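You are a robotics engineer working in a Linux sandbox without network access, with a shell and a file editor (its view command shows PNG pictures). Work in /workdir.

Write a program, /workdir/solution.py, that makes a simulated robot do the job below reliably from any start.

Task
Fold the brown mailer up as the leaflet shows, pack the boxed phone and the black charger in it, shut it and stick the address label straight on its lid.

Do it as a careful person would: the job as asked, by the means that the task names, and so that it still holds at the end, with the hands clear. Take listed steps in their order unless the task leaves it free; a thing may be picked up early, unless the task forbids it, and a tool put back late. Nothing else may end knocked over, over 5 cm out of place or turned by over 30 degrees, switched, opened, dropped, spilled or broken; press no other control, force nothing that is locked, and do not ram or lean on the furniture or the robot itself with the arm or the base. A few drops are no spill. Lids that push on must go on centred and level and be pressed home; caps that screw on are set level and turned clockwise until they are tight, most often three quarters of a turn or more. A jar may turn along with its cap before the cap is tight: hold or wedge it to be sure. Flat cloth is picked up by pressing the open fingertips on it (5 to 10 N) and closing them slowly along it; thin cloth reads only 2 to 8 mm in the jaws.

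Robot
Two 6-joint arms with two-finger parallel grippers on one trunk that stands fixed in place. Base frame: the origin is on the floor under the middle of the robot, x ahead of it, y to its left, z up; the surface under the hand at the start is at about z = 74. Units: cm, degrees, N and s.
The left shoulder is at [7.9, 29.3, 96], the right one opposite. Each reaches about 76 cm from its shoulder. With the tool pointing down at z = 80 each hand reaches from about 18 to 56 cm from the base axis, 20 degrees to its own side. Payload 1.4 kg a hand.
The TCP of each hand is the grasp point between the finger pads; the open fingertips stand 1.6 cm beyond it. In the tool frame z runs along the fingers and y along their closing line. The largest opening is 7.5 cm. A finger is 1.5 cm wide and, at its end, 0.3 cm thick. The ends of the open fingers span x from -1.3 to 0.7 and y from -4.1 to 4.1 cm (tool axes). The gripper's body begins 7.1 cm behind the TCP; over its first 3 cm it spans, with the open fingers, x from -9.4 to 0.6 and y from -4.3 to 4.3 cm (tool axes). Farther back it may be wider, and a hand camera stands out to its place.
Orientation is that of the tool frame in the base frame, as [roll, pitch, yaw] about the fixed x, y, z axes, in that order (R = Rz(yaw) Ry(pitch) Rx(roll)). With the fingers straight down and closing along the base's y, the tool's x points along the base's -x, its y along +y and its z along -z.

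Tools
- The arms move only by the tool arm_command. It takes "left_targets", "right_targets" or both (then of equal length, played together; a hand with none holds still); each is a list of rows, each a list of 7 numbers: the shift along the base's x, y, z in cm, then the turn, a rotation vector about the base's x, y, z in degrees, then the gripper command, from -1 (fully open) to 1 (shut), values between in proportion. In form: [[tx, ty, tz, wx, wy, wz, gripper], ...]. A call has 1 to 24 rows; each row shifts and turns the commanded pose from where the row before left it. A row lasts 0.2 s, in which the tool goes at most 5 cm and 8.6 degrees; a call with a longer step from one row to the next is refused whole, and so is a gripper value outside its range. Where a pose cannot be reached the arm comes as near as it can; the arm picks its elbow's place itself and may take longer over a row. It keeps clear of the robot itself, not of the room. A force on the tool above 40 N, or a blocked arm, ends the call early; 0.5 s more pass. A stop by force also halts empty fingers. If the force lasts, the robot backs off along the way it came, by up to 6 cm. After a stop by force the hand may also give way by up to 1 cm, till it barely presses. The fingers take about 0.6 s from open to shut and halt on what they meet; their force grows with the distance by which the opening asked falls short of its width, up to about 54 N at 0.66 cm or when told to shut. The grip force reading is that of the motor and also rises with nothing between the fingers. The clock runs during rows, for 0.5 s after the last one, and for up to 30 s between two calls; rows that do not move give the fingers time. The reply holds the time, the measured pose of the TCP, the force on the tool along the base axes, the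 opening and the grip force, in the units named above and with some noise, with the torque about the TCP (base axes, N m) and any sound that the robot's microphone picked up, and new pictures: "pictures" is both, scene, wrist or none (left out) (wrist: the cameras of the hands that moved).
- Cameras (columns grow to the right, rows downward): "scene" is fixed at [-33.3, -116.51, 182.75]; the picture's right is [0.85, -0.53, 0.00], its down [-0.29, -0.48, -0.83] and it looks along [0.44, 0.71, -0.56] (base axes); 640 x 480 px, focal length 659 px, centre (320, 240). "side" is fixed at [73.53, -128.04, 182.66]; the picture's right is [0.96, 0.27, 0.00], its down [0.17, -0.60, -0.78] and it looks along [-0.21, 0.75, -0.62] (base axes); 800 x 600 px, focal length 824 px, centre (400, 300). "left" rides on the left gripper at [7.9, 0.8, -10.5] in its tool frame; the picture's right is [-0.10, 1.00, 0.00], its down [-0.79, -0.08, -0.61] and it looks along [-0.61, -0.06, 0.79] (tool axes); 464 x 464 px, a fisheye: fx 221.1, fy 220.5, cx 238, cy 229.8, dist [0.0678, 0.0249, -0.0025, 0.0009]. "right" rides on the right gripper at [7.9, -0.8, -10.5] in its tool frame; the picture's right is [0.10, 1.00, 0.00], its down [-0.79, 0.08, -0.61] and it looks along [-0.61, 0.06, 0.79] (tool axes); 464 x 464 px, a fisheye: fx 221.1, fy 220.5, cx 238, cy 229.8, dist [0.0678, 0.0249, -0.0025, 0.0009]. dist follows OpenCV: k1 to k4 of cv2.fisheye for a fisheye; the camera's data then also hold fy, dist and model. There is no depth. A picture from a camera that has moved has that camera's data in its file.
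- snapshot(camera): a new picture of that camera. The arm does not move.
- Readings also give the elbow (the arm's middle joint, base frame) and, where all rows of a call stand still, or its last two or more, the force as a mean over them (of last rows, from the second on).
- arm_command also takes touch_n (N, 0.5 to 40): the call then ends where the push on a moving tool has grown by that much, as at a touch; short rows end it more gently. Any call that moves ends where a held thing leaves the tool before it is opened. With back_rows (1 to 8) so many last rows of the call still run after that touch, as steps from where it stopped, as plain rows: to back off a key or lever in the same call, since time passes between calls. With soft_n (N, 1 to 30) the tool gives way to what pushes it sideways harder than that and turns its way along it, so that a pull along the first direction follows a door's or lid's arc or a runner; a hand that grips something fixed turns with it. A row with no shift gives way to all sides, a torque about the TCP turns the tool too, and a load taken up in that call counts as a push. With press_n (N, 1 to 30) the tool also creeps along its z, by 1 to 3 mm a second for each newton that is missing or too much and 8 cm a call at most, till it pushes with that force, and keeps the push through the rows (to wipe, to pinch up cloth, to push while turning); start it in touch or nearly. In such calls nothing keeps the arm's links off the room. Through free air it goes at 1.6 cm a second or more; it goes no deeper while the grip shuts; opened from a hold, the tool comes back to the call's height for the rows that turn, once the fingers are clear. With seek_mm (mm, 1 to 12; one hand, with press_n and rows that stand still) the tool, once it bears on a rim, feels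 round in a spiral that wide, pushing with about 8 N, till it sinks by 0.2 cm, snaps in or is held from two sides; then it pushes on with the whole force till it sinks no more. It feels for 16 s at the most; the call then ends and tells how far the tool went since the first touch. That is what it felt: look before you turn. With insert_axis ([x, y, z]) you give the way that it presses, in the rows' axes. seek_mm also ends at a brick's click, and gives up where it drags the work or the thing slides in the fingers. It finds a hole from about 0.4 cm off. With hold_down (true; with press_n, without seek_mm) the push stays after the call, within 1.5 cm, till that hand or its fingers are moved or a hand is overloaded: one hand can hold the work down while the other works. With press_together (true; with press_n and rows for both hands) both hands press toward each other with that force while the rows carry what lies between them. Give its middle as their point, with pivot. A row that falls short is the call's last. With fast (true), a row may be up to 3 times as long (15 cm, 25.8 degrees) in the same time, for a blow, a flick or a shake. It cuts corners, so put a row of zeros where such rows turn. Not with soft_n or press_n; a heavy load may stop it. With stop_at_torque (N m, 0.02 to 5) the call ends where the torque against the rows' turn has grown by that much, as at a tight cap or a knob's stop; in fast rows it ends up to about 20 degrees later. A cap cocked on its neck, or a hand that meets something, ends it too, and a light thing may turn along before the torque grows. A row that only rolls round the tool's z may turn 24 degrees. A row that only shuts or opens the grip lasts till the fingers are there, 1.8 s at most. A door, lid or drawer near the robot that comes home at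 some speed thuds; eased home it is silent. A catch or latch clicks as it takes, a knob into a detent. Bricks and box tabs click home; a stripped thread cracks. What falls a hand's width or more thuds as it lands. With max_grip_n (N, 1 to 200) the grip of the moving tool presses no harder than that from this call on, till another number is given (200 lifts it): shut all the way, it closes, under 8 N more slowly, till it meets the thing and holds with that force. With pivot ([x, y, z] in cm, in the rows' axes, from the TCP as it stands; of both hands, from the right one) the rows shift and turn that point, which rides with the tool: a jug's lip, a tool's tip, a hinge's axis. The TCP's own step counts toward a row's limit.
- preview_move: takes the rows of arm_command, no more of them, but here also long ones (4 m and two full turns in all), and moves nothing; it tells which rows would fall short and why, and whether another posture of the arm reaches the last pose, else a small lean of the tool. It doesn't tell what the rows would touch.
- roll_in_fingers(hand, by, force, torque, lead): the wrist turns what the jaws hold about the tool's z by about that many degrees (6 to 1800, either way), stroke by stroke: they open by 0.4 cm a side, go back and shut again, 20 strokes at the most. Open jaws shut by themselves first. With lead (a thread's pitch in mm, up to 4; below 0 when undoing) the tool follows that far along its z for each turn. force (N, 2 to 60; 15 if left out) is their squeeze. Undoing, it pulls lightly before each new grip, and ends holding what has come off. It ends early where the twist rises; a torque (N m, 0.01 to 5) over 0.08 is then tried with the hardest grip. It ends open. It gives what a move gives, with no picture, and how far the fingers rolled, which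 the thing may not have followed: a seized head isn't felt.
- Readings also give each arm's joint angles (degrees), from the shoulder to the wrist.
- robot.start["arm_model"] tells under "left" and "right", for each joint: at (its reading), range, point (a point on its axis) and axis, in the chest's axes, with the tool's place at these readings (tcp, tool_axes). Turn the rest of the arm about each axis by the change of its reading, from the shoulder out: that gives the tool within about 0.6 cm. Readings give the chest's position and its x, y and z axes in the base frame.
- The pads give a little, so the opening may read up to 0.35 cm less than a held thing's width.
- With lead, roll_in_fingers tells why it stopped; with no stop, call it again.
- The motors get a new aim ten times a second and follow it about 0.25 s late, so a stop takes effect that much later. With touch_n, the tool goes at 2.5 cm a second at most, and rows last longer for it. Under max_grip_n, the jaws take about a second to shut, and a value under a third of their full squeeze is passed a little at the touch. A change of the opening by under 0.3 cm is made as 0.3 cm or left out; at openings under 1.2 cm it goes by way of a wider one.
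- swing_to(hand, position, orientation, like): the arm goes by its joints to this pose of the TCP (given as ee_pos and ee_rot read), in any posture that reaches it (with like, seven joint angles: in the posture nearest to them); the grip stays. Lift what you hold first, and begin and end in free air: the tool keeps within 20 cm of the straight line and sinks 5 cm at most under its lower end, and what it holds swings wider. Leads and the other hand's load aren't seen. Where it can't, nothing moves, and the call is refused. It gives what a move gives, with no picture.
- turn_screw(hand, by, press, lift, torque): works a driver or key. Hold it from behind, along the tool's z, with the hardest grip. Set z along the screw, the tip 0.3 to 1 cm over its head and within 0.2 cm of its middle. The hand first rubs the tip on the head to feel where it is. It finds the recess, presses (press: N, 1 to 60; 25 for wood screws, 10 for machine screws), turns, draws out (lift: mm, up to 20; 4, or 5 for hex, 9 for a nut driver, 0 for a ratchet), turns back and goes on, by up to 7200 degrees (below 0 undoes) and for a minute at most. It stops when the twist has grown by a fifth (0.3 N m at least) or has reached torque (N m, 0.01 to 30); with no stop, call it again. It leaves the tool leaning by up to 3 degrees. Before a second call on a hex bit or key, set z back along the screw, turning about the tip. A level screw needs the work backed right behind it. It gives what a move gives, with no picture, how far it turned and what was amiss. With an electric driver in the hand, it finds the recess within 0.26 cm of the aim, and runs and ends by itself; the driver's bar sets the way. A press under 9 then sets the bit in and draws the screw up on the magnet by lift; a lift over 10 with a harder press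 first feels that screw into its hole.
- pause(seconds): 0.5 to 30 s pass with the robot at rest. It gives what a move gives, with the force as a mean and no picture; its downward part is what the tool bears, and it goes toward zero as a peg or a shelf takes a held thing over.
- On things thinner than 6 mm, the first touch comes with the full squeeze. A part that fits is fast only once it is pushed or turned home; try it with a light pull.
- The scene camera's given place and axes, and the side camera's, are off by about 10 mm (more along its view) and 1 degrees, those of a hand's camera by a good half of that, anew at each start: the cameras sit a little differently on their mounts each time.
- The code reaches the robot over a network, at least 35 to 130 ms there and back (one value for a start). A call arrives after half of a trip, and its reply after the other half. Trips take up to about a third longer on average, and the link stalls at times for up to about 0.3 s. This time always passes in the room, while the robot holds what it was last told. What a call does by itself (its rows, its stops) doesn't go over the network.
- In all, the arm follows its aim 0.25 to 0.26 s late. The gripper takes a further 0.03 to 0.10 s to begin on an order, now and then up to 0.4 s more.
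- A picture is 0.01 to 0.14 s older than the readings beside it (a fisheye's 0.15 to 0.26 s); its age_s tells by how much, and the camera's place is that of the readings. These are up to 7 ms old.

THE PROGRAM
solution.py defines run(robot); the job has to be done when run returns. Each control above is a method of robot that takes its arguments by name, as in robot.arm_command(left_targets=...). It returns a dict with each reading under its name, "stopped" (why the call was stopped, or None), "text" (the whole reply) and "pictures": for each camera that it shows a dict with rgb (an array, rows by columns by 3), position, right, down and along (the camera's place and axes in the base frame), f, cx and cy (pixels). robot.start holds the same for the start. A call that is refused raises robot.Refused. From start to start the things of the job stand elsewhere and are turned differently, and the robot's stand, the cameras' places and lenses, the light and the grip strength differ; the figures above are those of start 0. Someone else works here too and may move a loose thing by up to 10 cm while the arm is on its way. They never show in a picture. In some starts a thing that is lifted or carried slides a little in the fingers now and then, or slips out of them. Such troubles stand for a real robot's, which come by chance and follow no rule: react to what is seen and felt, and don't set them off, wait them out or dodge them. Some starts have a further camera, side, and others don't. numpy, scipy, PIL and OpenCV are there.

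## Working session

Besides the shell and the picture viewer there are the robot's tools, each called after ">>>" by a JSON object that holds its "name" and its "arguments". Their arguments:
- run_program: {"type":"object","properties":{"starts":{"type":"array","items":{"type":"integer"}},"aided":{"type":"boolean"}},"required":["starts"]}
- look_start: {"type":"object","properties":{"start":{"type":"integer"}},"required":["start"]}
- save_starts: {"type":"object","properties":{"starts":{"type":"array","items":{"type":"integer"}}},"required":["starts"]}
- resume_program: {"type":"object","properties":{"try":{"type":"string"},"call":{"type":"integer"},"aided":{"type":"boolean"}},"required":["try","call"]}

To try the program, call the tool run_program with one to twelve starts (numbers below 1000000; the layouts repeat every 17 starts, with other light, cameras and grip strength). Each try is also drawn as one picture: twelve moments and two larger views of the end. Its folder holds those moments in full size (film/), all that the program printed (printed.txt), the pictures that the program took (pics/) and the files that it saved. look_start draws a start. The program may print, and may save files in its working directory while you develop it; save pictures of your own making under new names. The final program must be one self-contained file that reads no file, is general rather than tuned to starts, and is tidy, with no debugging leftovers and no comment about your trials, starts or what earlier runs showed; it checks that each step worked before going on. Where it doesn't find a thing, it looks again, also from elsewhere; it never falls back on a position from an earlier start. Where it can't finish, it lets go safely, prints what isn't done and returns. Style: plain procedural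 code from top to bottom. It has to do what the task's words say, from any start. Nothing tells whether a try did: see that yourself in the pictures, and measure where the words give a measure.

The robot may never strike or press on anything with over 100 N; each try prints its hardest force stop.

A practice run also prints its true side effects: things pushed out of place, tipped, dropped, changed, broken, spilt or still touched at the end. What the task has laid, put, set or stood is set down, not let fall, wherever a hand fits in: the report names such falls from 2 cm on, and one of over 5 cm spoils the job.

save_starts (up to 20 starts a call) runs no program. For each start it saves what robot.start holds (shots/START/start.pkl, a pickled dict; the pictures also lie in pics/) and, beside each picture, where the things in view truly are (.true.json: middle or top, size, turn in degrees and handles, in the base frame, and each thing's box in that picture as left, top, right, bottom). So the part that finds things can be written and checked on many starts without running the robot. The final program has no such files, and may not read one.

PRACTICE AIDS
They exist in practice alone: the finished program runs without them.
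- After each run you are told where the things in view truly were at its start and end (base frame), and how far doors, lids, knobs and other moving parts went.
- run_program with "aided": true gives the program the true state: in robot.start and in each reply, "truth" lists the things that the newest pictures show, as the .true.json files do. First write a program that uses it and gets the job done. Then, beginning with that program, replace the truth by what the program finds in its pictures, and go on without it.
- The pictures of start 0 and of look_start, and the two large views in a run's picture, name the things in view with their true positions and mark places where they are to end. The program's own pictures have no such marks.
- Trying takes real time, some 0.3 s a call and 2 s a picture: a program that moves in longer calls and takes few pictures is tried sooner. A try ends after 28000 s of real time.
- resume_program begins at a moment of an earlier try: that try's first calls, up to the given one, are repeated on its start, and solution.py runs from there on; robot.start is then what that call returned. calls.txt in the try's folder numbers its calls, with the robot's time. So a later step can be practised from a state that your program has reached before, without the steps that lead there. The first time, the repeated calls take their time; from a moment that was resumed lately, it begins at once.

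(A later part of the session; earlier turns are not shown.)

```bash
cd /workdir; cat lib.py; cat steps.py; cat tmp/s014.py
```

```text
from dev import *
SG={'left':1,'right':-1}; OT={'left':'right','right':'left'}
UP=A(0,0,1); K=A(70,70,80,13,11,11)
def frame(): return s.v['M']
def setM(M=None): s.v['M']=M or mailer(); s.v['dz']={}; save()
def look(say='',cam='side'):
    snap(cam,say); setM()
def qof(h): return np.array(s.last[h+'_joint angles'])[[0,1,3,4,5,6]]
def T(h,P,z,x=(-1,0,0),w=0,f=None,F=None,m=None):
    """fingertip point P (mailer frame, left-hand form), tool direction z, camera side x, opening w, finger toward f, force F"""
    o,Q=frame(); Q=Q*A(1,SG[h] if m is None else m,1)
    R=tool(Q@A(*z),Q@A(*x)); y=0
    if f is not None: y=np.sign(R[:,1]@(Q@A(*f)))*w/2
    r=R@A(0,y,1.6); p=o+Q@A(*P)-r+UP*s.v.setdefault('dz',{}).get(h,0)
    q,e=s.arm[h].ik(p,R,qof(h))
    if e>.2: print('!! unreachable',h,A(*P),round(e,1),q.round(0))
    if F is not None:
        F=Q@A(*F); J=s.arm[h].jac(q); d=J@((J.T@np.r_[F,np.cross(r,F)])/100/K)
        p=p+d[:3]; R=rv(np.degrees(d[3:]))@R
    return p,R,G(w)
def Z(fwd=0,inw=0):
    return np.tan(np.radians(fwd)),-np.tan(np.radians(inw)),-1
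def go(h,x,**k): return move(**{h:x},**k)
def up(h,d=6,**k):
    p,R=meas(h); return go(h,(p+UP*d,R,cmd(h)[2]),v=4,**k)
def hover(t,d): return (t[0]+UP*d,)+tuple(t[1:])
def tip(h,f=None,m=None):
    p,R=meas(h); o,Q=frame(); Q=Q*A(1,SG[h] if m is None else m,1); y=0
    if f is not None: y=np.sign(R[:,1]@(Q@A(*f)))*s.last[h+'_gripper_width']/2
    return Q.T@(p+R@A(0,y,1.6)-o-UP*s.v.setdefault('dz',{}).get(h,0))
def cs(a): return np.cos(np.radians(a)),np.sin(np.radians(a))
def drag(goal):
    look('drag'); o,Q=frame(); y0=logR(Q)[2]; P=(-1,13,0.3); z=Z(12,0)
    move(**{h:hover(T(h,P,z),3) for h in H},v=5,w=8,hold=1)
    move(**{h:T(h,P,z,F=(0,0,-6)) for h in H},v=1,hold=1)
    way={h:[] for h in H}
    for k in np.linspace(0,1,5)[1:]:
        setM((o+(goal-o)*k,Rz(y0*(1-k))))
        for h in H: way[h].append(T(h,P,z,F=(0,0,-6)))
    move(**way,v=2,hold=1)
    for it in range(3):
        e={h:(T(h,P,z)[0]-meas(h)[0])*A(1,1,0) for h in H}; print(e)
        if max(np.linalg.norm(x) for x in e.values())<.4: break
        move(**{h:(cmd(h)[0]+e[h],)+tuple(cmd(h)[1:]) for h in H},v=1,hold=1)
    move(**{h:[T(h,P,z,F=(0,0,-6)),hover(T(h,P,z),4)] for h in H},v=2)
    look('after')
def land(h,t,above=3):
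    go(h,hover(t,above),v=5,w=8,hold=1); free=None
    for d in (.9,.4,-.1,-.5,-.9,-1.3,-1.7):
        go(h,hover(t,d),v=.8); lag=meas(h)[0][2]-cmd(h)[0][2]
        if free is None: free=min(lag,.6)
        if lag>free+.3: break
    e=meas(h)[0]-t[0]; s.v['dz'][h]=s.v['dz'].get(h,0)+e[2]; save()
    print(f"#{s.v['n']} land",h[0],'d',d,'free',round(free,2),'err',e,'F',s.last[h+'_contact_force'])
def hold(h,P,z,N=12,x=(-1,0,0),m=None):
    land(h,T(h,P,z,x,m=m)); go(h,T(h,P,z,x,F=(0,0,-N),m=m),v=1,hold=1,say='hold')
O=(0,1,0); I=(0,-1,0); FR=(-1,0,0); BK=(1,0,0)
def park(*hs):
    way={}
    for h in hs or H:
        p,R=meas(h); t=T(h,(-2,20,16),Z(10,15),w=7.5)
        way[h]=[(A(p[0],p[1],max(p[2],88)),R,cmd(h)[2]),t]
    move(**way,v=5,w=8.5)
def preview(**way):
    n=max(map(len,way.values())); a={}
    for h in way:
        p,R,g=cmd(h); rows=[]
        for p1,R1,g1 in way[h]+[way[h][-1]]*(n-len(way[h])):
            rows.append([*map(float,p1-p),*map(float,logR(R1@R.T)),float(g1)]); p,R=p1,R1
        a[h+'_targets']=rows
    r=s.robot.preview_move(**a); s.v['n']+=1
    m=re.findall(r'row (\d+): ([^;]*);',r['text'])
    return (int(m[0][0]),m[0][1][-16:]) if m else None
def track(h,way,gain=.7,cap=3.,say=None,v=1.2,**k):
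    """way: list of dicts for T; one call each, with the lag fed back"""
    dp=np.zeros(3); dw=np.zeros(3)
    for a in way:
        p,R,g=T(h,**a); go(h,(p+dp,rv(dw)@R,g),v=v,**k)
        p0,R0,_=T(h,**{**a,'F':None}); pm,Rm=meas(h)
        if say: print(f"#{s.v['n']} {say}",A(*a['P']),'tip',tip(h,a.get('f')),'dp',dp.round(1),'F',A(*s.last[h+'_contact_force']).round(0),'other',tip(OT[h],m=SG[h]),s.last.get('sound',''))
        dp+=gain*(p0-pm); dw+=gain*logR(R0@Rm.T)
        dp*=min(1,cap/np.linalg.norm(dp)); dw*=min(1,3*cap/np.linalg.norm(dw))

BALLS=np.array([[x,y*k,z,r] for x,y,z,r in [[0,0,-.7,1.4],[9.3,0,-12.2,2.1],[-7.8,2.6,-8.2,3],[-.8,2.2,-7.1,2.9],[-3.3,0,-13.3,3.8],[-3.1,0,-18,3.5],[-8.1,0,-12.1,2.7]] for k in (1,-1)])
def platform(p,R,g=1):
    q=p+BALLS[:,:3]@R.T; dx=q[:,0]-15.1; dz=q[:,2]-86
    return float((np.hypot(np.maximum(dx,0),np.maximum(dz,0))+np.minimum(np.maximum(dx,dz),0)-BALLS[:,3]).min())
from lib import *
def lift_edge(h,u,v0,L,fw,amax=50,F=8):
    """friction-lift the edge of a flat panel hinged at v0, length L"""
    E=lambda r,z,a,F=None:T(h,(u,v0+r,z),Z(fw,a),w=5,f=O,F=F)
    land(h,E(L+1.4,0,15)); go(h,E(L+1.4,0,15,(0,0,-4)),v=1,hold=1)
    go(h,[E(L,0,15,(0,-2,-4)),E(L,0,15,(0,-F,-3))],v=1,hold=1); print('edge',tip(h,O))
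    way=[]
    for a in np.linspace(0,amax,5)[1:]:
        c,n=cs(a); way.append(E(L*c,L*n+.7,15-a*.4,(0,-F*c,-F*n*.7)))
    go(h,way,v=5,w=8.5)
    go(h,[E(L+2,L,20),E(L+1.2,1,20)],v=3)
def front_start(h):
    hold(OT[h],(-2.5,.5,.3),Z(5,30),N=15)
    lift_edge(h,-8.6,9.53,5.07,-12); snap('side','rest')
    E=lambda r,z,a,F=None,w=5,fw=-12:T(h,(-8.6,9.53+r,z),Z(fw,a),w=w,f=O,F=F)
    way=[E(6.3,0,20,(0,0,-3)),E(4,0,20,(0,-3,-2)),E(3.3,1.0,20,(0,-2,0))]
    for a,r in ((40,3.3),(60,2.8),(75,2.4)):
        c,n=cs(a); way.append(E(r*c+.15,r*n+.15,20-a*.07,(0,-1.5*n,1.5*c),fw=-12+a*.16))
    go(h,way,v=1.5,hold=1)
    c,n=cs(75)
    def W(a,w=0,f=None):
        Q=Ry(a); P=A(-5.42,0,.15)+Q@A(-3.6,9.53+2.2*c,2.2*n)
        return T(h,P,Q@A(*Z(0,15)),x=Q@A(-1,0,0),w=w,f=f)
    go(h,[W(0,w,O) for w in (4,3,2,1)],hold=1,max_grip_n=25); go(h,W(0),hold=4)
    go(h,[W(a) for a in (10,20,30,40)],hold=1); snap('side')
    grip(h,G(4),n=3,max_grip_n=200); up(h,7); snap('side','released')
def front_push(h,v=3.5):
    E=lambda u,z,F=None,fw=12:dict(P=(u,v,z+.3),z=Z(fw,28),x=O,w=6,f=FR,F=F)
    p,R=meas(h); go(h,[(p+A(0,3,3),R,G(6)),hover(T(h,**E(-13.8,.4)),9),T(h,**E(-13.8,.4,fw=18))],v=4,w=8,hold=1)
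    track(h,[E(-12.6,.2,fw=18),E(-11.5,.3,(1,0,0),18),E(-10.7,1.3,(2,0,1),18),E(-9.5,2.6,(3,0,1),16),E(-8,3.6,(3,0,1)),E(-6.5,4.2,(4,0,0)),E(-5,4.4,(4,0,0))],say='push'); snap('side')
    go(h,[T(h,**E(-8,5)),T(h,**E(-12,5))],v=2); snap('side','rest')
def front_flat(h,v=3.5):
    g=OT[h]; up(g,3); s.v['dz'][g]=0; hold(g,(2.4,.5,.3),Z(5,30),N=15)
    E=lambda u,z,F=None,fw=12:dict(P=(u,v,z+.3),z=Z(fw,28),x=O,w=6,f=FR,F=F)
    go(h,T(h,**E(-12,2.5)),v=2)
    track(h,[E(-10,2.5),E(-8,3.6,(3,0,0)),E(-6,4.4,(4,0,0)),E(-4.2,4.4,(4,0,-1)),E(-2.6,3.6,(3,0,-3)),E(-1.4,2.2,(2,0,-5)),E(-1,.7,(0,0,-7)),E(-1,.6,(0,0,-9))],say='flat'); snap('side')
    go(h,[T(h,**E(*a)) for a in ((-1,.9),(-2,3),(-4,5),(-7.5,6),(-9,10))],v=2); snap('side','released')
    up(g,9); park(); look('end')
def arc(h,pose,angle,a1,F=2.,step=14,Fmax=14,n=24,say='arc'):
    """push a panel round its crease; pose(a,F) gives the command, angle() the measured progress"""
    a=angle()
    for i in range(n):
        go(h,pose(min(a+step,a1),F,a),v=1.2); b=angle()
        print(f"#{s.v['n']} {say} a {b:.0f} F {F:.1f}",tip(h,s.v.get('f')),A(*s.last[h+'_contact_force']).round(0),tip(OT[h],m=SG[h]),s.last.get('sound',''))
        if b>a1-4: break
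        F=float(np.clip(F+(step-(b-a))*.2,1,Fmax)); a=b
    return F
def front_flat(h,v=3.5):
    g=OT[h]; up(g,3); s.v['dz'][g]=0; hold(g,(3.2,.5,.3),Z(5,30),N=13); s.v['f']=FR
    E=lambda u,z,F=None,fw=12:T(h,(u,v,z+.3),Z(fw,28),x=O,w=6,f=FR,F=F)
    def pose(a,F,a0):
        c,n=cs(a); c0,n0=cs(a0); return E(-5.42-4.9*c,.15+4.9*n,(F*n0,0,F*c0),fw=12-max(a-90,0)*.1)
    def angle():
        t=tip(h,FR); return np.degrees(np.arctan2(t[2]-.45,-5.42-t[0]))
    go(h,[E(-12,2.5),E(-10,2.5),E(-8.5,3.6,(2,0,0))],v=2)
    arc(h,pose,angle,135); snap('side'); arc(h,pose,angle,170,F=7,n=8)
    go(h,E(-.6,.6,(0,0,-11),4),v=1,hold=1); snap('side','flat')
    go(h,[E(*a) for a in ((-1,.9),(-2,3),(-4,5),(-7.5,6),(-9,10))],v=2); snap('side','released')
    up(g,9); park(); look('end')
def backpose(h,a,lean,F=None,w=0,hh=3.4,l=2.6,inw=0):
    c,n=cs(a); return T(h,(5.42+hh*c-l*n,9.53,.15+hh*n+l*c),Z(lean,inw),w=w,F=F)
def back_set(h,l0=1,l1=55):
    go(h,hover(backpose(h,0,l0+8,w=4),6),v=5,w=8); go(h,backpose(h,0,l0,w=4),hold=1)
    grip(h,1,n=5,max_grip_n=30,say='grip')
    go(h,[backpose(h,a,l0+a,(0,0,-3)) for a in np.linspace(0,l1-l0,9)],hold=2,say='up'); snap('side')
    a=(l1-l0)*.35; go(h,[backpose(h,b,l0+b,(0,0,-1)) for b in np.linspace(l1-l0,a,5)],hold=1)
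    grip(h,G(4),n=3,max_grip_n=200); up(h,8); look('released')
def front_chord(h,v=3.5):
    g=OT[h]; hold(g,(8,-.5,.3),Z(8,24),N=13); snap('side','tipped')
    E=lambda u,z,F=None,fw=15:dict(P=(u,v,z+.3),z=Z(fw,28),x=O,w=6,f=FR,F=F)
    go(h,[hover(T(h,**E(-13.8,1)),12),T(h,**E(-13.8,1))],v=4,w=8,hold=1)
    for a in (E(-11.5,1),E(-10.7,2.5),E(-9.6,5),E(-8.5,4.6,(3,0,-1),8),E(-7,3.8,(3,0,-2),0),E(-5.5,3.5,(4,0,-2),0)):
        go(h,T(h,**a),v=1); print(tip(h,FR),s.last[h+'_contact_force']); snap('side')
    go(h,[T(h,**E(-8,5)),T(h,**E(-12,7))],v=2); snap('side','rest')
def front_over(h,v=3.5):
    g=OT[h]; s.v['f']=None
    E=lambda u,z,F=None,fw=20:T(h,(u,v,z+.3),Z(fw,28),x=(-.1,1,0),F=F)
    go(h,[hover(E(-12.8,1.3,fw=3),12),E(-12.8,1.3,fw=3)],v=4,w=8); go(h,E(-10,1.5),v=1.5,hold=1); snap('side','under')
    t=lambda F=None:T(g,(2.6,.5,.3),Z(5,28),F=F)
    go(g,[hover(t(),12),hover(t(),2.5)],v=4,w=8,hold=1); go(g,[t(),t((0,0,-15))],v=.8,hold=1); snap('side','pressed')
    def pose(a,F,a0):
        c,n=cs(a); c0,n0=cs(a0); return E(-5.42-4.7*c-.4*n,.15+4.7*n-.4*c,(F*n0,0,F*c0),fw=20-max(a-45,0)*.15)
    def angle():
        t=tip(h); return np.degrees(np.arctan2(t[2]-.45,-5.42-t[0]))+5
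    arc(h,pose,angle,90); snap('side'); arc(h,pose,angle,135,F=3); snap('side'); arc(h,pose,angle,170,F=5,n=6)
    go(h,E(-.8,.6,(0,0,-11),2),v=1,hold=1); snap('side','flat')
    go(h,[E(*a,fw=8) for a in ((-1,.9),(-2,3),(-4,5),(-7.5,6),(-9,10))],v=2); snap('side','released')
    up(g,9); park(); look('end')
def front_over(h,v=3.5):
    g=OT[h]; s.v['f']=FR
    E=lambda u,z,F=None,fw=20:T(h,(u,v,z+.3),Z(fw,28),x=(-.1,1,0),w=6,f=FR,F=F)
    go(h,[hover(E(-13,3.2,fw=18),8),E(-13,3.2,fw=18)],v=3,w=8); snap('side','down'); go(h,[E(-11.3,3),E(-10,2.3)],v=1,hold=1); snap('side','under'); print(tip(h,FR))
    t=lambda F=None:T(g,(2.6,.5,.3),Z(5,28),F=F)
    go(g,[hover(t(),12),hover(t(),2.5)],v=4,w=8,hold=1); go(g,[t(),t((0,0,-4))],v=.8,hold=1); snap('side','pressed'); print(tip(h,FR),tip(g))
    go(g,t((0,0,-13)),v=.8,hold=1); snap('side','pressed'); print(tip(h,FR),tip(g))
    def pose(a,F,a0):
        c,n=cs(a); c0,n0=cs(a0); return E(-5.42-4.7*c-.3*n,.15+4.7*n-.3*c,(F*n0,0,F*c0),fw=20-max(a-45,0)*.15)
    def angle():
        t=tip(h,FR); return np.degrees(np.arctan2(t[2]-.45,-5.42-t[0]))+4
    arc(h,pose,angle,90); snap('side'); arc(h,pose,angle,135,F=3); snap('side'); arc(h,pose,angle,170,F=5,n=6)
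    go(h,E(-.8,.6,(0,0,-11),2),v=1,hold=1); snap('side','flat')
    go(h,[E(*a,fw=8) for a in ((-1,.9),(-2,3),(-4,5),(-7.5,6),(-9,10))],v=2); snap('side','released')
    up(g,9); park(); look('end')
def front_ear(h,z0=3.4):
    g=OT[h]; t=lambda F=None:T(g,(-.5,3,.3),Z(15,12),F=F)
    go(g,[hover(t(),12),hover(t(),2.5)],v=4,w=8,hold=1); go(g,[t(),t((0,0,-4)),t((0,0,-14))],v=.8,hold=1); look('held')
    def B(a,w,r=3.3,c=.6,F=0):
        co,n=cs(a); u=-5.42+r*n-c*co; v=9.53+r*co+c*n
        return T(h,(u,v,z0),Z(0,0),x=I,w=w,f=BK,F=A(co,-n,0)*F)
    go(h,[hover(B(-70,0),9),B(-70,0)],v=4,w=8,hold=1); snap('side','ready')
    go(h,[B(a,0,c=1,F=1.5) for a in (-40,-20,0,20,40,60)],v=1,hold=1); snap('side','60'); print(tip(h,BK))
    go(h,[B(65,w,c=1,F=1.5) for w in (2,4,6,7)]+[B(a,w,c=.8,F=1.5) for a,w in ((80,7),(100,7),(120,6))],v=1,hold=1); snap('side','120'); print(tip(h,BK))
    go(h,[B(a,w,c=.3,F=1) for a,w in ((135,4.5),(150,3),(165,2))],v=.7,hold=1); snap('side','165'); print(tip(h,BK))
    go(h,T(h,(-5.25,6.2,z0),Z(0,0),x=I,w=0),v=.5,hold=4,say='pinch'); snap('side','pinched')
    go(h,[B(a,w,c=.3) for a,w in ((165,2),(140,4),(120,6))],v=1); go(h,hover(B(110,6.5),7),v=2); snap('side','free')
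    up(g,9); park()
def front_ear(h,z0=3.4):
    g=OT[h]; t=lambda F=None:T(g,(-.5,3,.3),Z(15,12),F=F)
    go(g,[hover(t(),12),hover(t(),2.5)],v=4,w=8,hold=1); go(g,[t(),t((0,0,-4)),t((0,0,-14))],v=.8,hold=1); look('held')
    def B(a,w,r=3.3,F=0):
        co,n=cs(a); u=-5.42+r*n-.9*max(co,0)-.2*min(co,0); v=9.53+r*co+1.8*max(n,0)**2
        return T(h,(u,v,z0),Z(-5*max(co,0),22),x=(0,1,0),w=w,f=BK,F=A(co,-n,0)*F)
    go(h,[hover(B(-70,0),9),B(-70,0)],v=4,w=8,hold=1); snap('side','ready')
    go(h,[B(a,0,F=2) for a in (-40,-20,0,20,40,60)],v=1,hold=1); snap('side','60'); print(tip(h,BK))
    go(h,[B(65,w,F=2) for w in (2,4,6,7)]+[B(a,w,F=2) for a,w in ((80,7),(100,7),(120,6))],v=1,hold=1); snap('side','120'); print(tip(h,BK))
    go(h,[B(a,w,F=1) for a,w in ((135,4.5),(150,3),(165,2))],v=.7,hold=1); snap('side','165'); print(tip(h,BK))
    go(h,T(h,(-5.25,6.2,z0),Z(0,22),x=O,w=0),v=.5,hold=4,say='pinch'); snap('side','pinched')
    go(h,[B(a,w) for a,w in ((165,2),(140,4),(120,6))],v=1); go(h,hover(B(110,6.5),7),v=2); snap('side','free')
    up(g,9); park()
def front_ear(h,z0=3.4,b=8):
    g=OT[h]; t=lambda F=None:T(g,(-.5,13,.3),Z(12,8),F=F)
    go(g,[hover(t(),12),hover(t(),2.5)],v=4,w=8,hold=1); go(g,[t(),t((0,0,-4)),t((0,0,-12))],v=.8,hold=1); look('held')
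    Q=Ry(-b); o=A(-5.42,9.53,.15)
    def P(a,w,at=None,r=3.9):
        co,n=cs(a); ct,nt=cs(a if at is None else at)
        return T(h,o+Q@A(r*n,r*co,z0),Q@A(0,0,-1),x=Q@A(-nt,-ct,0),w=w,f=A(-ct,nt,0))
    go(h,[hover(P(-62,7.5,35,3.6),9),P(-62,7.5,35,3.6)],v=4,w=8,hold=1); snap('side','ready')
    go(h,[P(a,w,35,3.6) for a,w in ((-45,7),(-30,6),(-15,5),(0,4),(8,3),(15,2),(25,1),(35,.5))],v=1,hold=1,max_grip_n=25); go(h,P(35,0),hold=3,say='grip'); snap('side','grip')
    go(h,[P(a,0) for a in range(50,101,10)],w=8,hold=1,say='100'); snap('side','100')
    go(h,[P(a,0) for a in range(110,151,10)],w=8,hold=1,say='150'); snap('side','150')
    go(h,[P(a,0) for a in range(140,89,-10)],w=8); go(h,P(90,3),hold=1,max_grip_n=200); go(h,hover(P(90,3),6)); snap('side','rest')
    def B(a,w,r=3.3,F=0):
        co,n=cs(a); u=-5.42+r*n-.9*max(co,0)-.2*min(co,0); v=9.53+r*co+1.8*max(n,0)**2
        return T(h,(u,v,z0),Z(0,22),x=(0,1,0),w=w,f=BK,F=A(co,-n,0)*F)
    go(h,[hover(B(65,7),7),B(65,7)],v=3,w=8); snap('side','ready')
    go(h,[B(a,w,F=1) for a,w in ((80,7),(100,7),(120,6),(135,4.5),(150,3),(165,2))],v=.8,hold=1); snap('side','165'); print(tip(h,BK))
    go(h,T(h,(-5.25,6.2,z0),Z(0,22),x=O,w=0),v=.5,hold=4,say='pinch'); snap('side','pinched')
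    go(h,[B(a,w) for a,w in ((165,2),(140,4),(120,6),(90,7))],v=1); go(h,hover(B(80,7),7),v=2); snap('side','free')
    up(g,9); park()
def press(g,P,z,N=12,m=None):
    t=lambda F=None:T(g,P,z,F=F,m=m)
    go(g,[hover(t(),12),hover(t(),3)],v=4,w=8,hold=1); go(g,[t(),t((0,0,-4)),t((0,0,-N))],v=.8,hold=1)
def back_up(h,a0=18,a1=85,l0=-4,l1=38):
    g=OT[h]; press(g,(-.5,13,.3),Z(12,8),14); look('held')
    bp=lambda a,lean,F=None,w=0:backpose(h,a,lean,F,w,hh=3.2,l=3.3)
    go(h,hover(bp(a0,l0+8,w=4),6),v=5,w=8); go(h,bp(a0,l0,w=4),hold=1)
    grip(h,1,n=5,max_grip_n=20,say='grip')
    way=[bp(a,l0+a-a0,(0,0,-2)) for a in np.linspace(a0,a0+l1-l0,7)]
    go(h,way,hold=1,say='turned'); snap('side'); print(tip(h))
    way=[]
    for a in np.linspace(a0+l1-l0,a1,5):
        c,n=cs(a+46); way.append(bp(a,l1,(-5*n,0,5*c-3)))
    go(h,way,hold=1,v=1,say='pivot'); snap('side'); print(tip(h))
    go(h,bp(a1,l1,(0,0,-6)),hold=3,max_grip_n=200,v=1); up(g,9); snap('side','alone'); print(tip(h))
    s.v['bp']=(a1,l1)
def back_up(h,a1=86,mid=48):
    g=OT[h]; o,Q=frame()
    bp=lambda h,a,lean,F=None,w=0:backpose(h,a,lean,F,w,hh=3.3,l=3.)
    go(g,hover(bp(g,0,8,w=4),6),v=5,w=8); go(g,bp(g,0,-2,w=4),hold=1)
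    grip(g,1,n=5,max_grip_n=200,say='grip')
    go(g,[bp(g,a,a-2,(0,0,-3)) for a in np.linspace(0,mid+2,8)],hold=1,say='turned'); look('mid')
    l0=38-(a1-mid)
    go(h,hover(bp(h,mid,l0+8,w=4),6),v=5,w=8); go(h,bp(h,mid,l0,w=4),hold=1); grip(h,1,n=5,max_grip_n=200,say='grip')
    grip(g,G(4),n=3); p,R=meas(g); go(g,(p-R[:,2]*7+UP*2,R,G(4))); park(g)
    go(h,[bp(h,a,l0+a-mid,(0,0,-3)) for a in np.linspace(mid,a1+3,7)],hold=1,say='turned'); look('up'); print(tip(h))
def turn(h,P,w,n=4,t=(0,0,0),m=None):
    """commands turning hand h about mailer point P by rotation vector w (mailer frame, left-hand form)"""
    o,Q=frame(); m=SG[h] if m is None else m; M=A(1,m,1); c=o+Q@(A(*P)*M); w=Q@(A(*w)*M*m); p,R,g=cmd(h)
    return [(c+rv(w*k)@(p-c)+Q@(A(*t)*M)*k,rv(w*k)@R,g) for k in np.linspace(0,1,n+1)[1:]]
def side_up(h,u=-1.):
    g=OT[h]; keep=tuple(cmd(g))
    go(g,turn(g,(0,9.85,0),(-6,0,0)),hold=1); snap('side','rolled')
    E=lambda v,z,F=None,lam=20:T(h,(u,v,z),Z(15,lam),w=6,f=O,F=F)
    go(h,[hover(E(25.3,2.2),10),E(25.3,2.2)],v=4,w=8); go(h,E(22.6,1.6),v=1,hold=1); snap('side','under')
    way=[]
    for a in (20,30,40):
        c,n=cs(a); way.append(E(9.85+12*c+.3*n,12*n-.3*c,(0,-1.5*n,1.5*c)))
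    move(**{h:way,g:keep},v=1.2,hold=1); snap('side','40')
    way=[]
    for a in range(50,111,10):
        c,n=cs(a); way.append(E(9.85+11.3*c+.3*n,11.3*n-.3*c,(0,-1.5*n,1.5*c)))
    go(h,way,v=1.5,hold=1); snap('side','110')
    go(h,[E(12,11.5),E(17,10),E(21,11),E(22,18)],v=2.5); look('rest')
def side_roll(h,u=-1.5):
    def B(psi,lam,w,F=3.,r=4.3,c0=(9.5,6.65)):
        c,n=cs(psi); return T(h,(u,c0[0]+r*c+.45*n,c0[1]+r*n-.45*c),Z(22/cs(lam)[0]**.8,lam),w=w,f=I,F=A(0,-n,c)*F)
    go(h,[hover(B(50,45,2,0,c0=(17.5,4.5)),6),B(50,45,2,0,c0=(17.5,4.5))],v=4,w=8,hold=1)
    go(h,[B(70,48,4,1,c0=(14.5,5.3)),B(85,52,6,1,c0=(12,6.3)),B(100,55,7,2),B(120,55,7),B(135,52,7)],v=1.2,hold=1); snap('side','135'); print(tip(h,I))
    go(h,[B(150,46,6.7),B(165,40,6.4),B(180,32,6)],v=1,hold=1); snap('side','180'); print(tip(h,I))
    go(h,[B(195,24,5.6,2),B(210,16,5,1),B(225,10,4.2,1)],v=1,hold=1); snap('side','225'); print(tip(h,I))
    go(h,[B(240,5,3.2,0),B(255,0,2.2,0),B(270,0,1.2,0)],v=.7,hold=1,say='270'); snap('side','270')
    grip(h,1,n=4,say='pinch'); snap('side','pinched')
def side_roll(h,u=-1.5):
    def B(psi,lam,w,F=3.,r=4.3,c0=(9.5,6.65)):
        c,n=cs(psi); return T(h,(u,c0[0]+r*c+.45*n,c0[1]+r*n-.45*c),Z(22/cs(lam)[0]**.8,lam),w=w,f=I,F=A(0,-n,c)*F)
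    go(h,[hover(B(50,45,2,0,c0=(17.5,4.5)),6),B(50,45,2,0,c0=(17.5,4.5))],v=4,w=8,hold=1)
    go(h,[B(70,48,4,1,c0=(14.5,5.3)),B(85,52,6,1,c0=(12,6.3)),B(100,55,7,2),B(120,55,7),B(135,52,7),B(150,46,6.7),B(165,40,6.4),B(180,32,6)],v=1.2,hold=1); snap('side','180'); print(tip(h,I))
    go(h,[B(195,24,5.6,2),B(210,16,5,1),B(225,10,4.2,1),B(240,5,3.4,0)],v=1,hold=1); snap('side','240'); print(tip(h,I))
    P=lambda z,w,v,F=None:T(h,(u,v,z),Z(22,0),w=w,F=F)
    go(h,P(1.1,3.2,8.7),v=.5,hold=1); go(h,[P(1.1,2.2,9.1),P(1.1,0,9.5)],v=.5,hold=4,say='pinch'); snap('side'); print(tip(h))
    P0=tip(h); grip(h,1,n=4,max_grip_n=10)
    for N in (8,16,20,24):
        r=go(h,T(h,P0,Z(22,0),F=(0,0,-N)),v=1,hold=1,say=str(N))
        if r.get('heard'): break
    go(h,T(h,tip(h),Z(22,0)),v=1); snap('side','home')
def wall_hold(h):
    P=lambda w,F=None:T(h,(-1.5,9.53,3.6),Z(22,0),w=w,F=F)
    go(h,[hover(P(4),7),P(4)],hold=1,max_grip_n=200); go(h,P(0),hold=4); go(h,P(0,(0,0,-4)),hold=1,v=1)
def let_go(h):
    grip(h,G(4),n=3,max_grip_n=200); p,R=meas(h); go(h,(p-R[:,2]*7+UP*2,R,G(4)))
def pack(h,name,wid,hh,z0,lam=12,fw=6,v=0):
    t=s.v['truth'][name]; c=A(*t['centre']); yaw=(t['yaw']+60)%180-60; print(t)
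    R=Rz(yaw)@tool(Z(lam,0),(-1,0,0)); P=A(c[0],c[1],74.35); p=P-R[:,2]*1.6
    go(h,[(p+UP*9,R,-1)],v=5,w=8); go(h,(p,R,-1),hold=1); go(h,(p,R,1),hold=4,max_grip_n=25,say='grip'); go(h,(p+UP*13,R,1),v=3)
    E=lambda z,w=0:T(h,(-.3,v,z),Z(fw,lam),x=O,w=w)
    go(h,[hover(E(z0+.4),12)],v=5,w=8,hold=1); snap(h); go(h,E(z0+.4),v=1.5,hold=1,say='in'); snap(h); print(tip(h))
    go(h,E(z0+.4,wid+.8),hold=3,max_grip_n=200); go(h,hover(E(z0+.4,wid+.8),12),v=2); look('packed'); print(s.v['truth'][name])
def away(h):
    go(h,T(h,(-2,32,20),Z(10,0),w=7.5),v=5,w=8.5)
def pack(h,name,wid,hh,z0,lam=12,fw=8,v=0):
    t=s.v['truth'][name]; c=A(*t['centre']); yaw=(t['yaw']+60)%180-60; print(t)
    R=Rz(yaw)@tool(Z(lam,0),(-1,0,0)); P=A(c[0],c[1],74.35); p=P-R[:,2]*1.6
    go(h,[(p+UP*9,R,-1)],v=5,w=8); go(h,(p,R,-1),hold=1); go(h,(p,R,1),hold=4,max_grip_n=25,say='grip'); go(h,(p+UP*13,R,1),v=3)
    E=lambda z,w=0,u=-.5,v=v:T(h,(u,v,z),Z(fw,lam),x=O,w=w)
    go(h,[E(13,u=-4,v=24),E(11,u=-4),E(9,u=-1)],v=5,w=8,hold=1); snap(h); go(h,E(z0+.4),v=1.5,hold=1,say='in'); snap(h); print(tip(h))
    go(h,E(z0+.4,wid+.8),hold=3,max_grip_n=200); go(h,[E(9,wid+.8,u=-1),E(12,wid+.8,u=-4),E(13,u=-4,v=24,w=7.5)],v=3); look('packed'); print(s.v['truth'][name])
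def pack(h,name,wid,hh,z0,lam=8,fw=0,v=0):
    t=s.v['truth'][name]; c=A(*t['centre']); yaw=(t['yaw']+60)%180-60
    R=Rz(yaw)@tool(Z(lam,0),(-1,0,0)); P=A(c[0],c[1],74.2); p=P-R[:,2]*1.6
    go(h,[(p+UP*9,R,-1)],v=5,w=8); go(h,(p,R,-1),hold=1); go(h,(p,R,1),hold=4,max_grip_n=200,say='grip'); go(h,(p+UP*2.5,R,1),v=1.5)
    E=lambda z,w=0,u=0,v=v:T(h,(u,v,z),Z(fw,lam),x=O,w=w)
    go(h,[E(3,u=-2,v=22),E(10,u=-2,v=21),E(9.5,u=-2),E(8.5)],v=3,w=8,hold=1); snap(h); go(h,E(z0+.2),v=1.5,hold=1,say='in'); snap(h); print(tip(h))
    go(h,E(z0+.2,wid+.5),hold=3); go(h,[E(9,wid+.5),E(12,wid+.5,u=-3),E(13,u=-4,v=24,w=7.5)],v=3); look('packed'); print(s.v['truth'][name])
HU,HZ=5.42,6.65
def flap_pose(h,fold,phi,w=0,P=0,lam=30,v=4.8,sd=2.8):
    """pinch on the flap with the lid folded by fold and the flap by phi"""
    Q1=Ry(-fold); Q2=Ry(-fold-phi); c,n=cs(lam)
    return T(h,A(HU,v,HZ)+Q1@A(0,0,10.5)+Q2@A(0,0,sd),Q2@A(0,-n,-c),x=O,w=w,F=Q1@A(0,0,-P))
def flap_hold(g):
    go(g,[flap_pose(g,-1.5,5,5,v=v) for v in (22,4.8)],v=4,w=8,hold=1); grip(g,1,n=5,max_grip_n=200); go(g,flap_pose(g,-1.5,5,0,4),v=1,hold=1,say='flap')
def flap_leave(g):
    grip(g,G(4),n=3); go(g,flap_pose(g,-1.5,5,4,v=22),v=4)
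def wing(h,z0=12.5,lam=58):
    def W(a,w,F=0,r=3.7,c=.7):
        co,n=cs(a); return T(h,(HU+.2-r*n+c*co,8.63+r*co+c*n,z0),Z(0,lam),x=O,w=w,f=FR,F=A(-co,-n,0)*F)
    t=W(0,2,c=2.5); far=W(0,2,r=10,c=2.5)
    go(h,[hover(far,6),far,t],v=4,w=8,hold=1); snap('side','ready')
    go(h,[W(a,w,F) for a,w,F in ((0,2,0),(20,3,1.5),(40,5,2),(60,6.5,2.5),(80,7,2.5),(100,7,3))],v=1,hold=1); snap('side','100'); print(tip(h,FR),tip(OT[h]))
    go(h,[W(a,w,F) for a,w,F in ((120,6,3),(135,4.5,2),(150,3,1),(165,2,0))],v=.8,hold=1); snap('side','165'); print(tip(h,FR),tip(OT[h]))
    go(h,T(h,(HU,5,z0),Z(0,lam),x=O,w=0),v=.5,hold=4,say='pinch'); snap('side','pinched')
    go(h,[W(a,w) for a,w in ((165,2),(140,4.5),(120,6.5),(90,7.5),(70,7.5))]+[W(60,7.5,r=9)],v=1.5); snap('side','free')
def flap_fold(h,back=40,phi=115):
    go(h,[flap_pose(h,-back*k,phi*k,0,4) for k in np.linspace(0,1,13)[1:]],w=8,hold=1,say='folded'); snap('side','folded')
    go(h,[flap_pose(h,-back+(back-5)*k,phi+(55-phi)*k,0,4-3*k) for k in np.linspace(0,1,7)[1:]],w=8,hold=1); snap('side','back')
    grip(h,G(4),n=3); p,R=meas(h); go(h,(p-R[:,2]*5,R,G(4))); look('rest')
def D(psi,lam):
    c,n=cs(psi); cl,nl=cs(lam); return n,-c*nl,-c*cl
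def backstop(g):
    B=lambda u,v,z,a=-14:T(g,(u,v,z),D(a,48),x=O)
    go(g,[B(8,22,14,0),B(8,14,6,-8),B(7.5,2,3.5),B(6,2,3.5)],v=3,w=8,hold=1,say='stop')
def tuck(h,sd=3.3,phi0=51):
    def C(fold,phi,N,fw,off=.3):
        Q1=Ry(-fold); Q2=Ry(-fold-phi)
        return T(h,A(HU,-2,HZ)+Q1@A(0,0,10.5)+Q2@A(off,0,sd),D(fw,40),x=O,F=Q2@A(-N,0,0))
    t=C(0,phi0,0,15,2); go(h,[(t[0]+A(-3,-6,4),)+t[1:],t],v=3,w=8,hold=1); snap('side','ready')
    for way in (((0,phi0,0,15),(15,phi0+8,1,18),(30,phi0+18,1.5,25)),((42,80,2.5,35),(48,95,3.5,45)),((50,105,4,50),(50,114,4.5,55)),((58,114,4.5,55),(68,112,4,55))):
        go(h,[C(*a) for a in way],v=1,hold=1); snap('side',str(way[-1])); print(tip(h),tip(OT[h]))
    p,R=meas(h); go(h,(p-R[:,2]*5,R,1),v=2); snap('side','free')
def tuck(h):
    def C(fold,phi,fw,w,sd=4,N=1.,off=.3):
        Q1=Ry(-fold); Q2=Ry(-fold-phi)
        return T(h,A(HU,-1,HZ)+Q1@A(0,0,10.5)+Q2@A(off,0,sd),D(fw,30),x=O,w=w,f=FR,F=Q2@A(-N,0,0)+Q1@A(-N,0,0))
    t=C(0,52,8,6,N=0,off=2); go(h,[(t[0]+A(-3,-6,3),)+t[1:],t],v=3,w=8,hold=1); snap('side','ready')
    for way in (((0,55,8,6,3.5,0),(10,75,8,6,3.5,.3),(20,92,8,6,3.5,.5)),((28,98,14,5),(36,102,22,4.2),(44,108,35,4)),((50,114,45,4),),((58,114,52,3.9),(65,112,55,3.7)),((72,106,55,2.6,3),(78,100,50,1.5,1.8))):
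        go(h,[C(*a) for a in way],v=1,hold=1); snap('side',str(way[-1])); print(tip(h,FR),tip(OT[h]))
    p,R=meas(h); go(h,(p-R[:,2]*3+UP*4,R,1),v=2); snap('side','free')
def shut(h):
    P=lambda z,F=None:T(h,(-3.5,0,z),D(10,25),x=O,F=F)
    go(h,P(13),hold=1); go(h,[P(6.8),P(6.8,(0,0,-5))],v=1,hold=1); snap('side','pressed'); go(h,P(14),v=2); snap('side','free')
def tuck(h,lam=22):
    def C(fold,phi,fw,w,sd=4.2,N=1.5,off=.3):
        Q1=Ry(-fold); Q2=Ry(-fold-phi)
        return T(h,A(HU,0,HZ)+Q1@A(0,0,10.5)+Q2@A(off,0,sd),D(fw,lam),x=O,w=w,f=FR,F=(0,0,-N))
    t=C(0,52,12,7,N=0,off=1.5); go(h,[(t[0]+A(-3,-6,1),)+t[1:],t],v=3,w=8,hold=1); snap('side','ready')
    for way in (((0,60,10,7,4.4,0),(2,80,7,7,4.2,.3),(6,102,4,6.5,4.2,.5)),((18,108,4,4.8),(32,114,6,4.6)),((46,120,12,4.4),),((56,120,18,4.4),(63,118,24,4.4)),((72,106,30,4.4,2.6),(80,100,30,4,1.3))):
        go(h,[C(*a) for a in way],v=1,hold=1); snap('side',str(way[-1])); print(tip(h,FR))
    up(h,7); snap('side','free')
def lid_home(h,lam=22):
    def C(fold,fw,w,r=6.4,N=1.5):
        c,n=cs(fold); return T(h,(HU-r*n+.3*c,0,HZ+r*c+.3*n),D(fw,lam),x=O,w=w,f=BK,F=(0,0,-N))
    go(h,[C(65,22,5.5),C(67,18,7.5)],v=1,hold=1); snap('side','open')
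    go(h,[C(75,14,7.5,7),C(83,10,7.5,7.5,2),C(90,8,7.5,8,3)],v=.7,hold=1,say='90'); snap('side','90')
    go(h,C(90,8,7.5,8,9),v=.7,hold=2,say='press'); snap('side','press')
    go(h,[C(90,8,7.5,8,1),C(70,8,7.5,8,0),C(40,8,7.5,10,0)],v=.7,hold=1); snap('side','free')
    s.robot.pause(seconds=10); snap('side','later')
def label_pose(h,c,Q,pitch,az,w,depth=1.4,dz=0,du=0,side=-1,back=0):
    R=Q@Ry(pitch)@Rz(az)@tool((1,0,0),(0,side,0)); P=c+Q@A(-4.6+depth+du,-2.,dz)
    return P-R[:,2]*(1.6+back),R,G(w)
def label_pick(h='left',pitch=35,az=15):
    L=s.v['truth']['address label']; c=A(*L['centre']); Q=Rz(L['yaw']+90)
    P=lambda w,p=pitch,**k:label_pose(h,c,Q,p,az,w,**{'dz':.3,**k})
    go(h,[hover(P(4),7)],v=5,w=8,hold=1); snap(h); go(h,[P(4,du=-2.5,dz=3),P(4,du=-2.5),P(4)],v=1.5,hold=2,say='in'); snap(h); snap('side')
    go(h,P(0),hold=4,say='pinch'); snap(h); print(s.v['truth']['address label'])
    go(h,P(0,dz=2,du=.3),v=.7,hold=1,say='2'); snap('side'); print(s.v['truth']['address label'])
    go(h,P(0,dz=5,du=1),v=.7,hold=1,say='5'); snap('side'); print(s.v['truth']['address label'])
    go(h,P(0,dz=10,du=2),v=.7,hold=1,say='10'); snap('side'); snap(h); print(s.v['truth']['address label'])
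def FF(h,t,F):
    p,R,g=t; r=R[:,2]*1.6; F=A(*F); q,e=s.arm[h].ik(p,R,qof(h)); J=s.arm[h].jac(q); p,R=s.arm[h].fk(q+np.degrees((J.T@np.r_[F,np.cross(r,F)])/100/K))[:2]
    return p,R,g
def lab():
    t=s.v['truth']['address label']; f=s.v['truth'].get('label feeder',{}); print('   L',t['centre'],t['yaw'],t['tilt'],t['foot_top_z'],'feeder',f.get('centre'))
import sys; sys.path.insert(0,'/workdir')
from lib import *
O=(0,1,0); I=(0,-1,0)
def ear(h,F,amax):
    hold(OT[h],(8,6,.3),Z(15,10))
    E=lambda r,z,a,F=None,w=5:T(h,(7.8,9.53+r,z),Z(12,a),w=w,f=O,F=F)
    go(h,hover(E(6.3,0,15),3),v=5,w=8,hold=1); go(h,E(6.3,0,15,(0,0,-4)),v=1,hold=1,say='down')
    go(h,E(5.07,0,15,(0,-F,-3)),v=1,hold=1,say='push'); print(tip(h,O))
    way=[]
    for a in np.linspace(0,amax,5)[1:]:
        c,n=cs(a); way.append(E(5.07*c,5.07*n+.7,15-a*.4,(0,-F*c,-F*n*.7)))
    go(h,way,v=5,w=8.5,say='lift'); print(tip(h,O)); snap('side','lifted')
    go(h,[E(7,5,25),E(6.3,1,25)],v=3); snap('side','rest')
    way=[E(6.3,0,25,(0,0,-3)),E(4,0,25,(0,-3,-2)),E(3.3,1.2,25,(0,-2,0))]
    for a in range(40,161,20):
        c,n=cs(a); way.append(E(3.6*c,3.6*n+.3,25-a*.06,(0,-1.5*n,1.5*c)))
    way.append(E(-3.6,.6,15,(0,0,-8)))
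    go(h,way,v=1.5,hold=1,say='over'); print(tip(h,O)); snap('side','flat')
    go(h,[E(-1,6,15),E(2,9,15)]); up(OT[h],8); look('done')
def run(robot):
    init(robot)
    drag(A(36,4,74))
    ear('left',8,45)
    ear('right',8,60)
```

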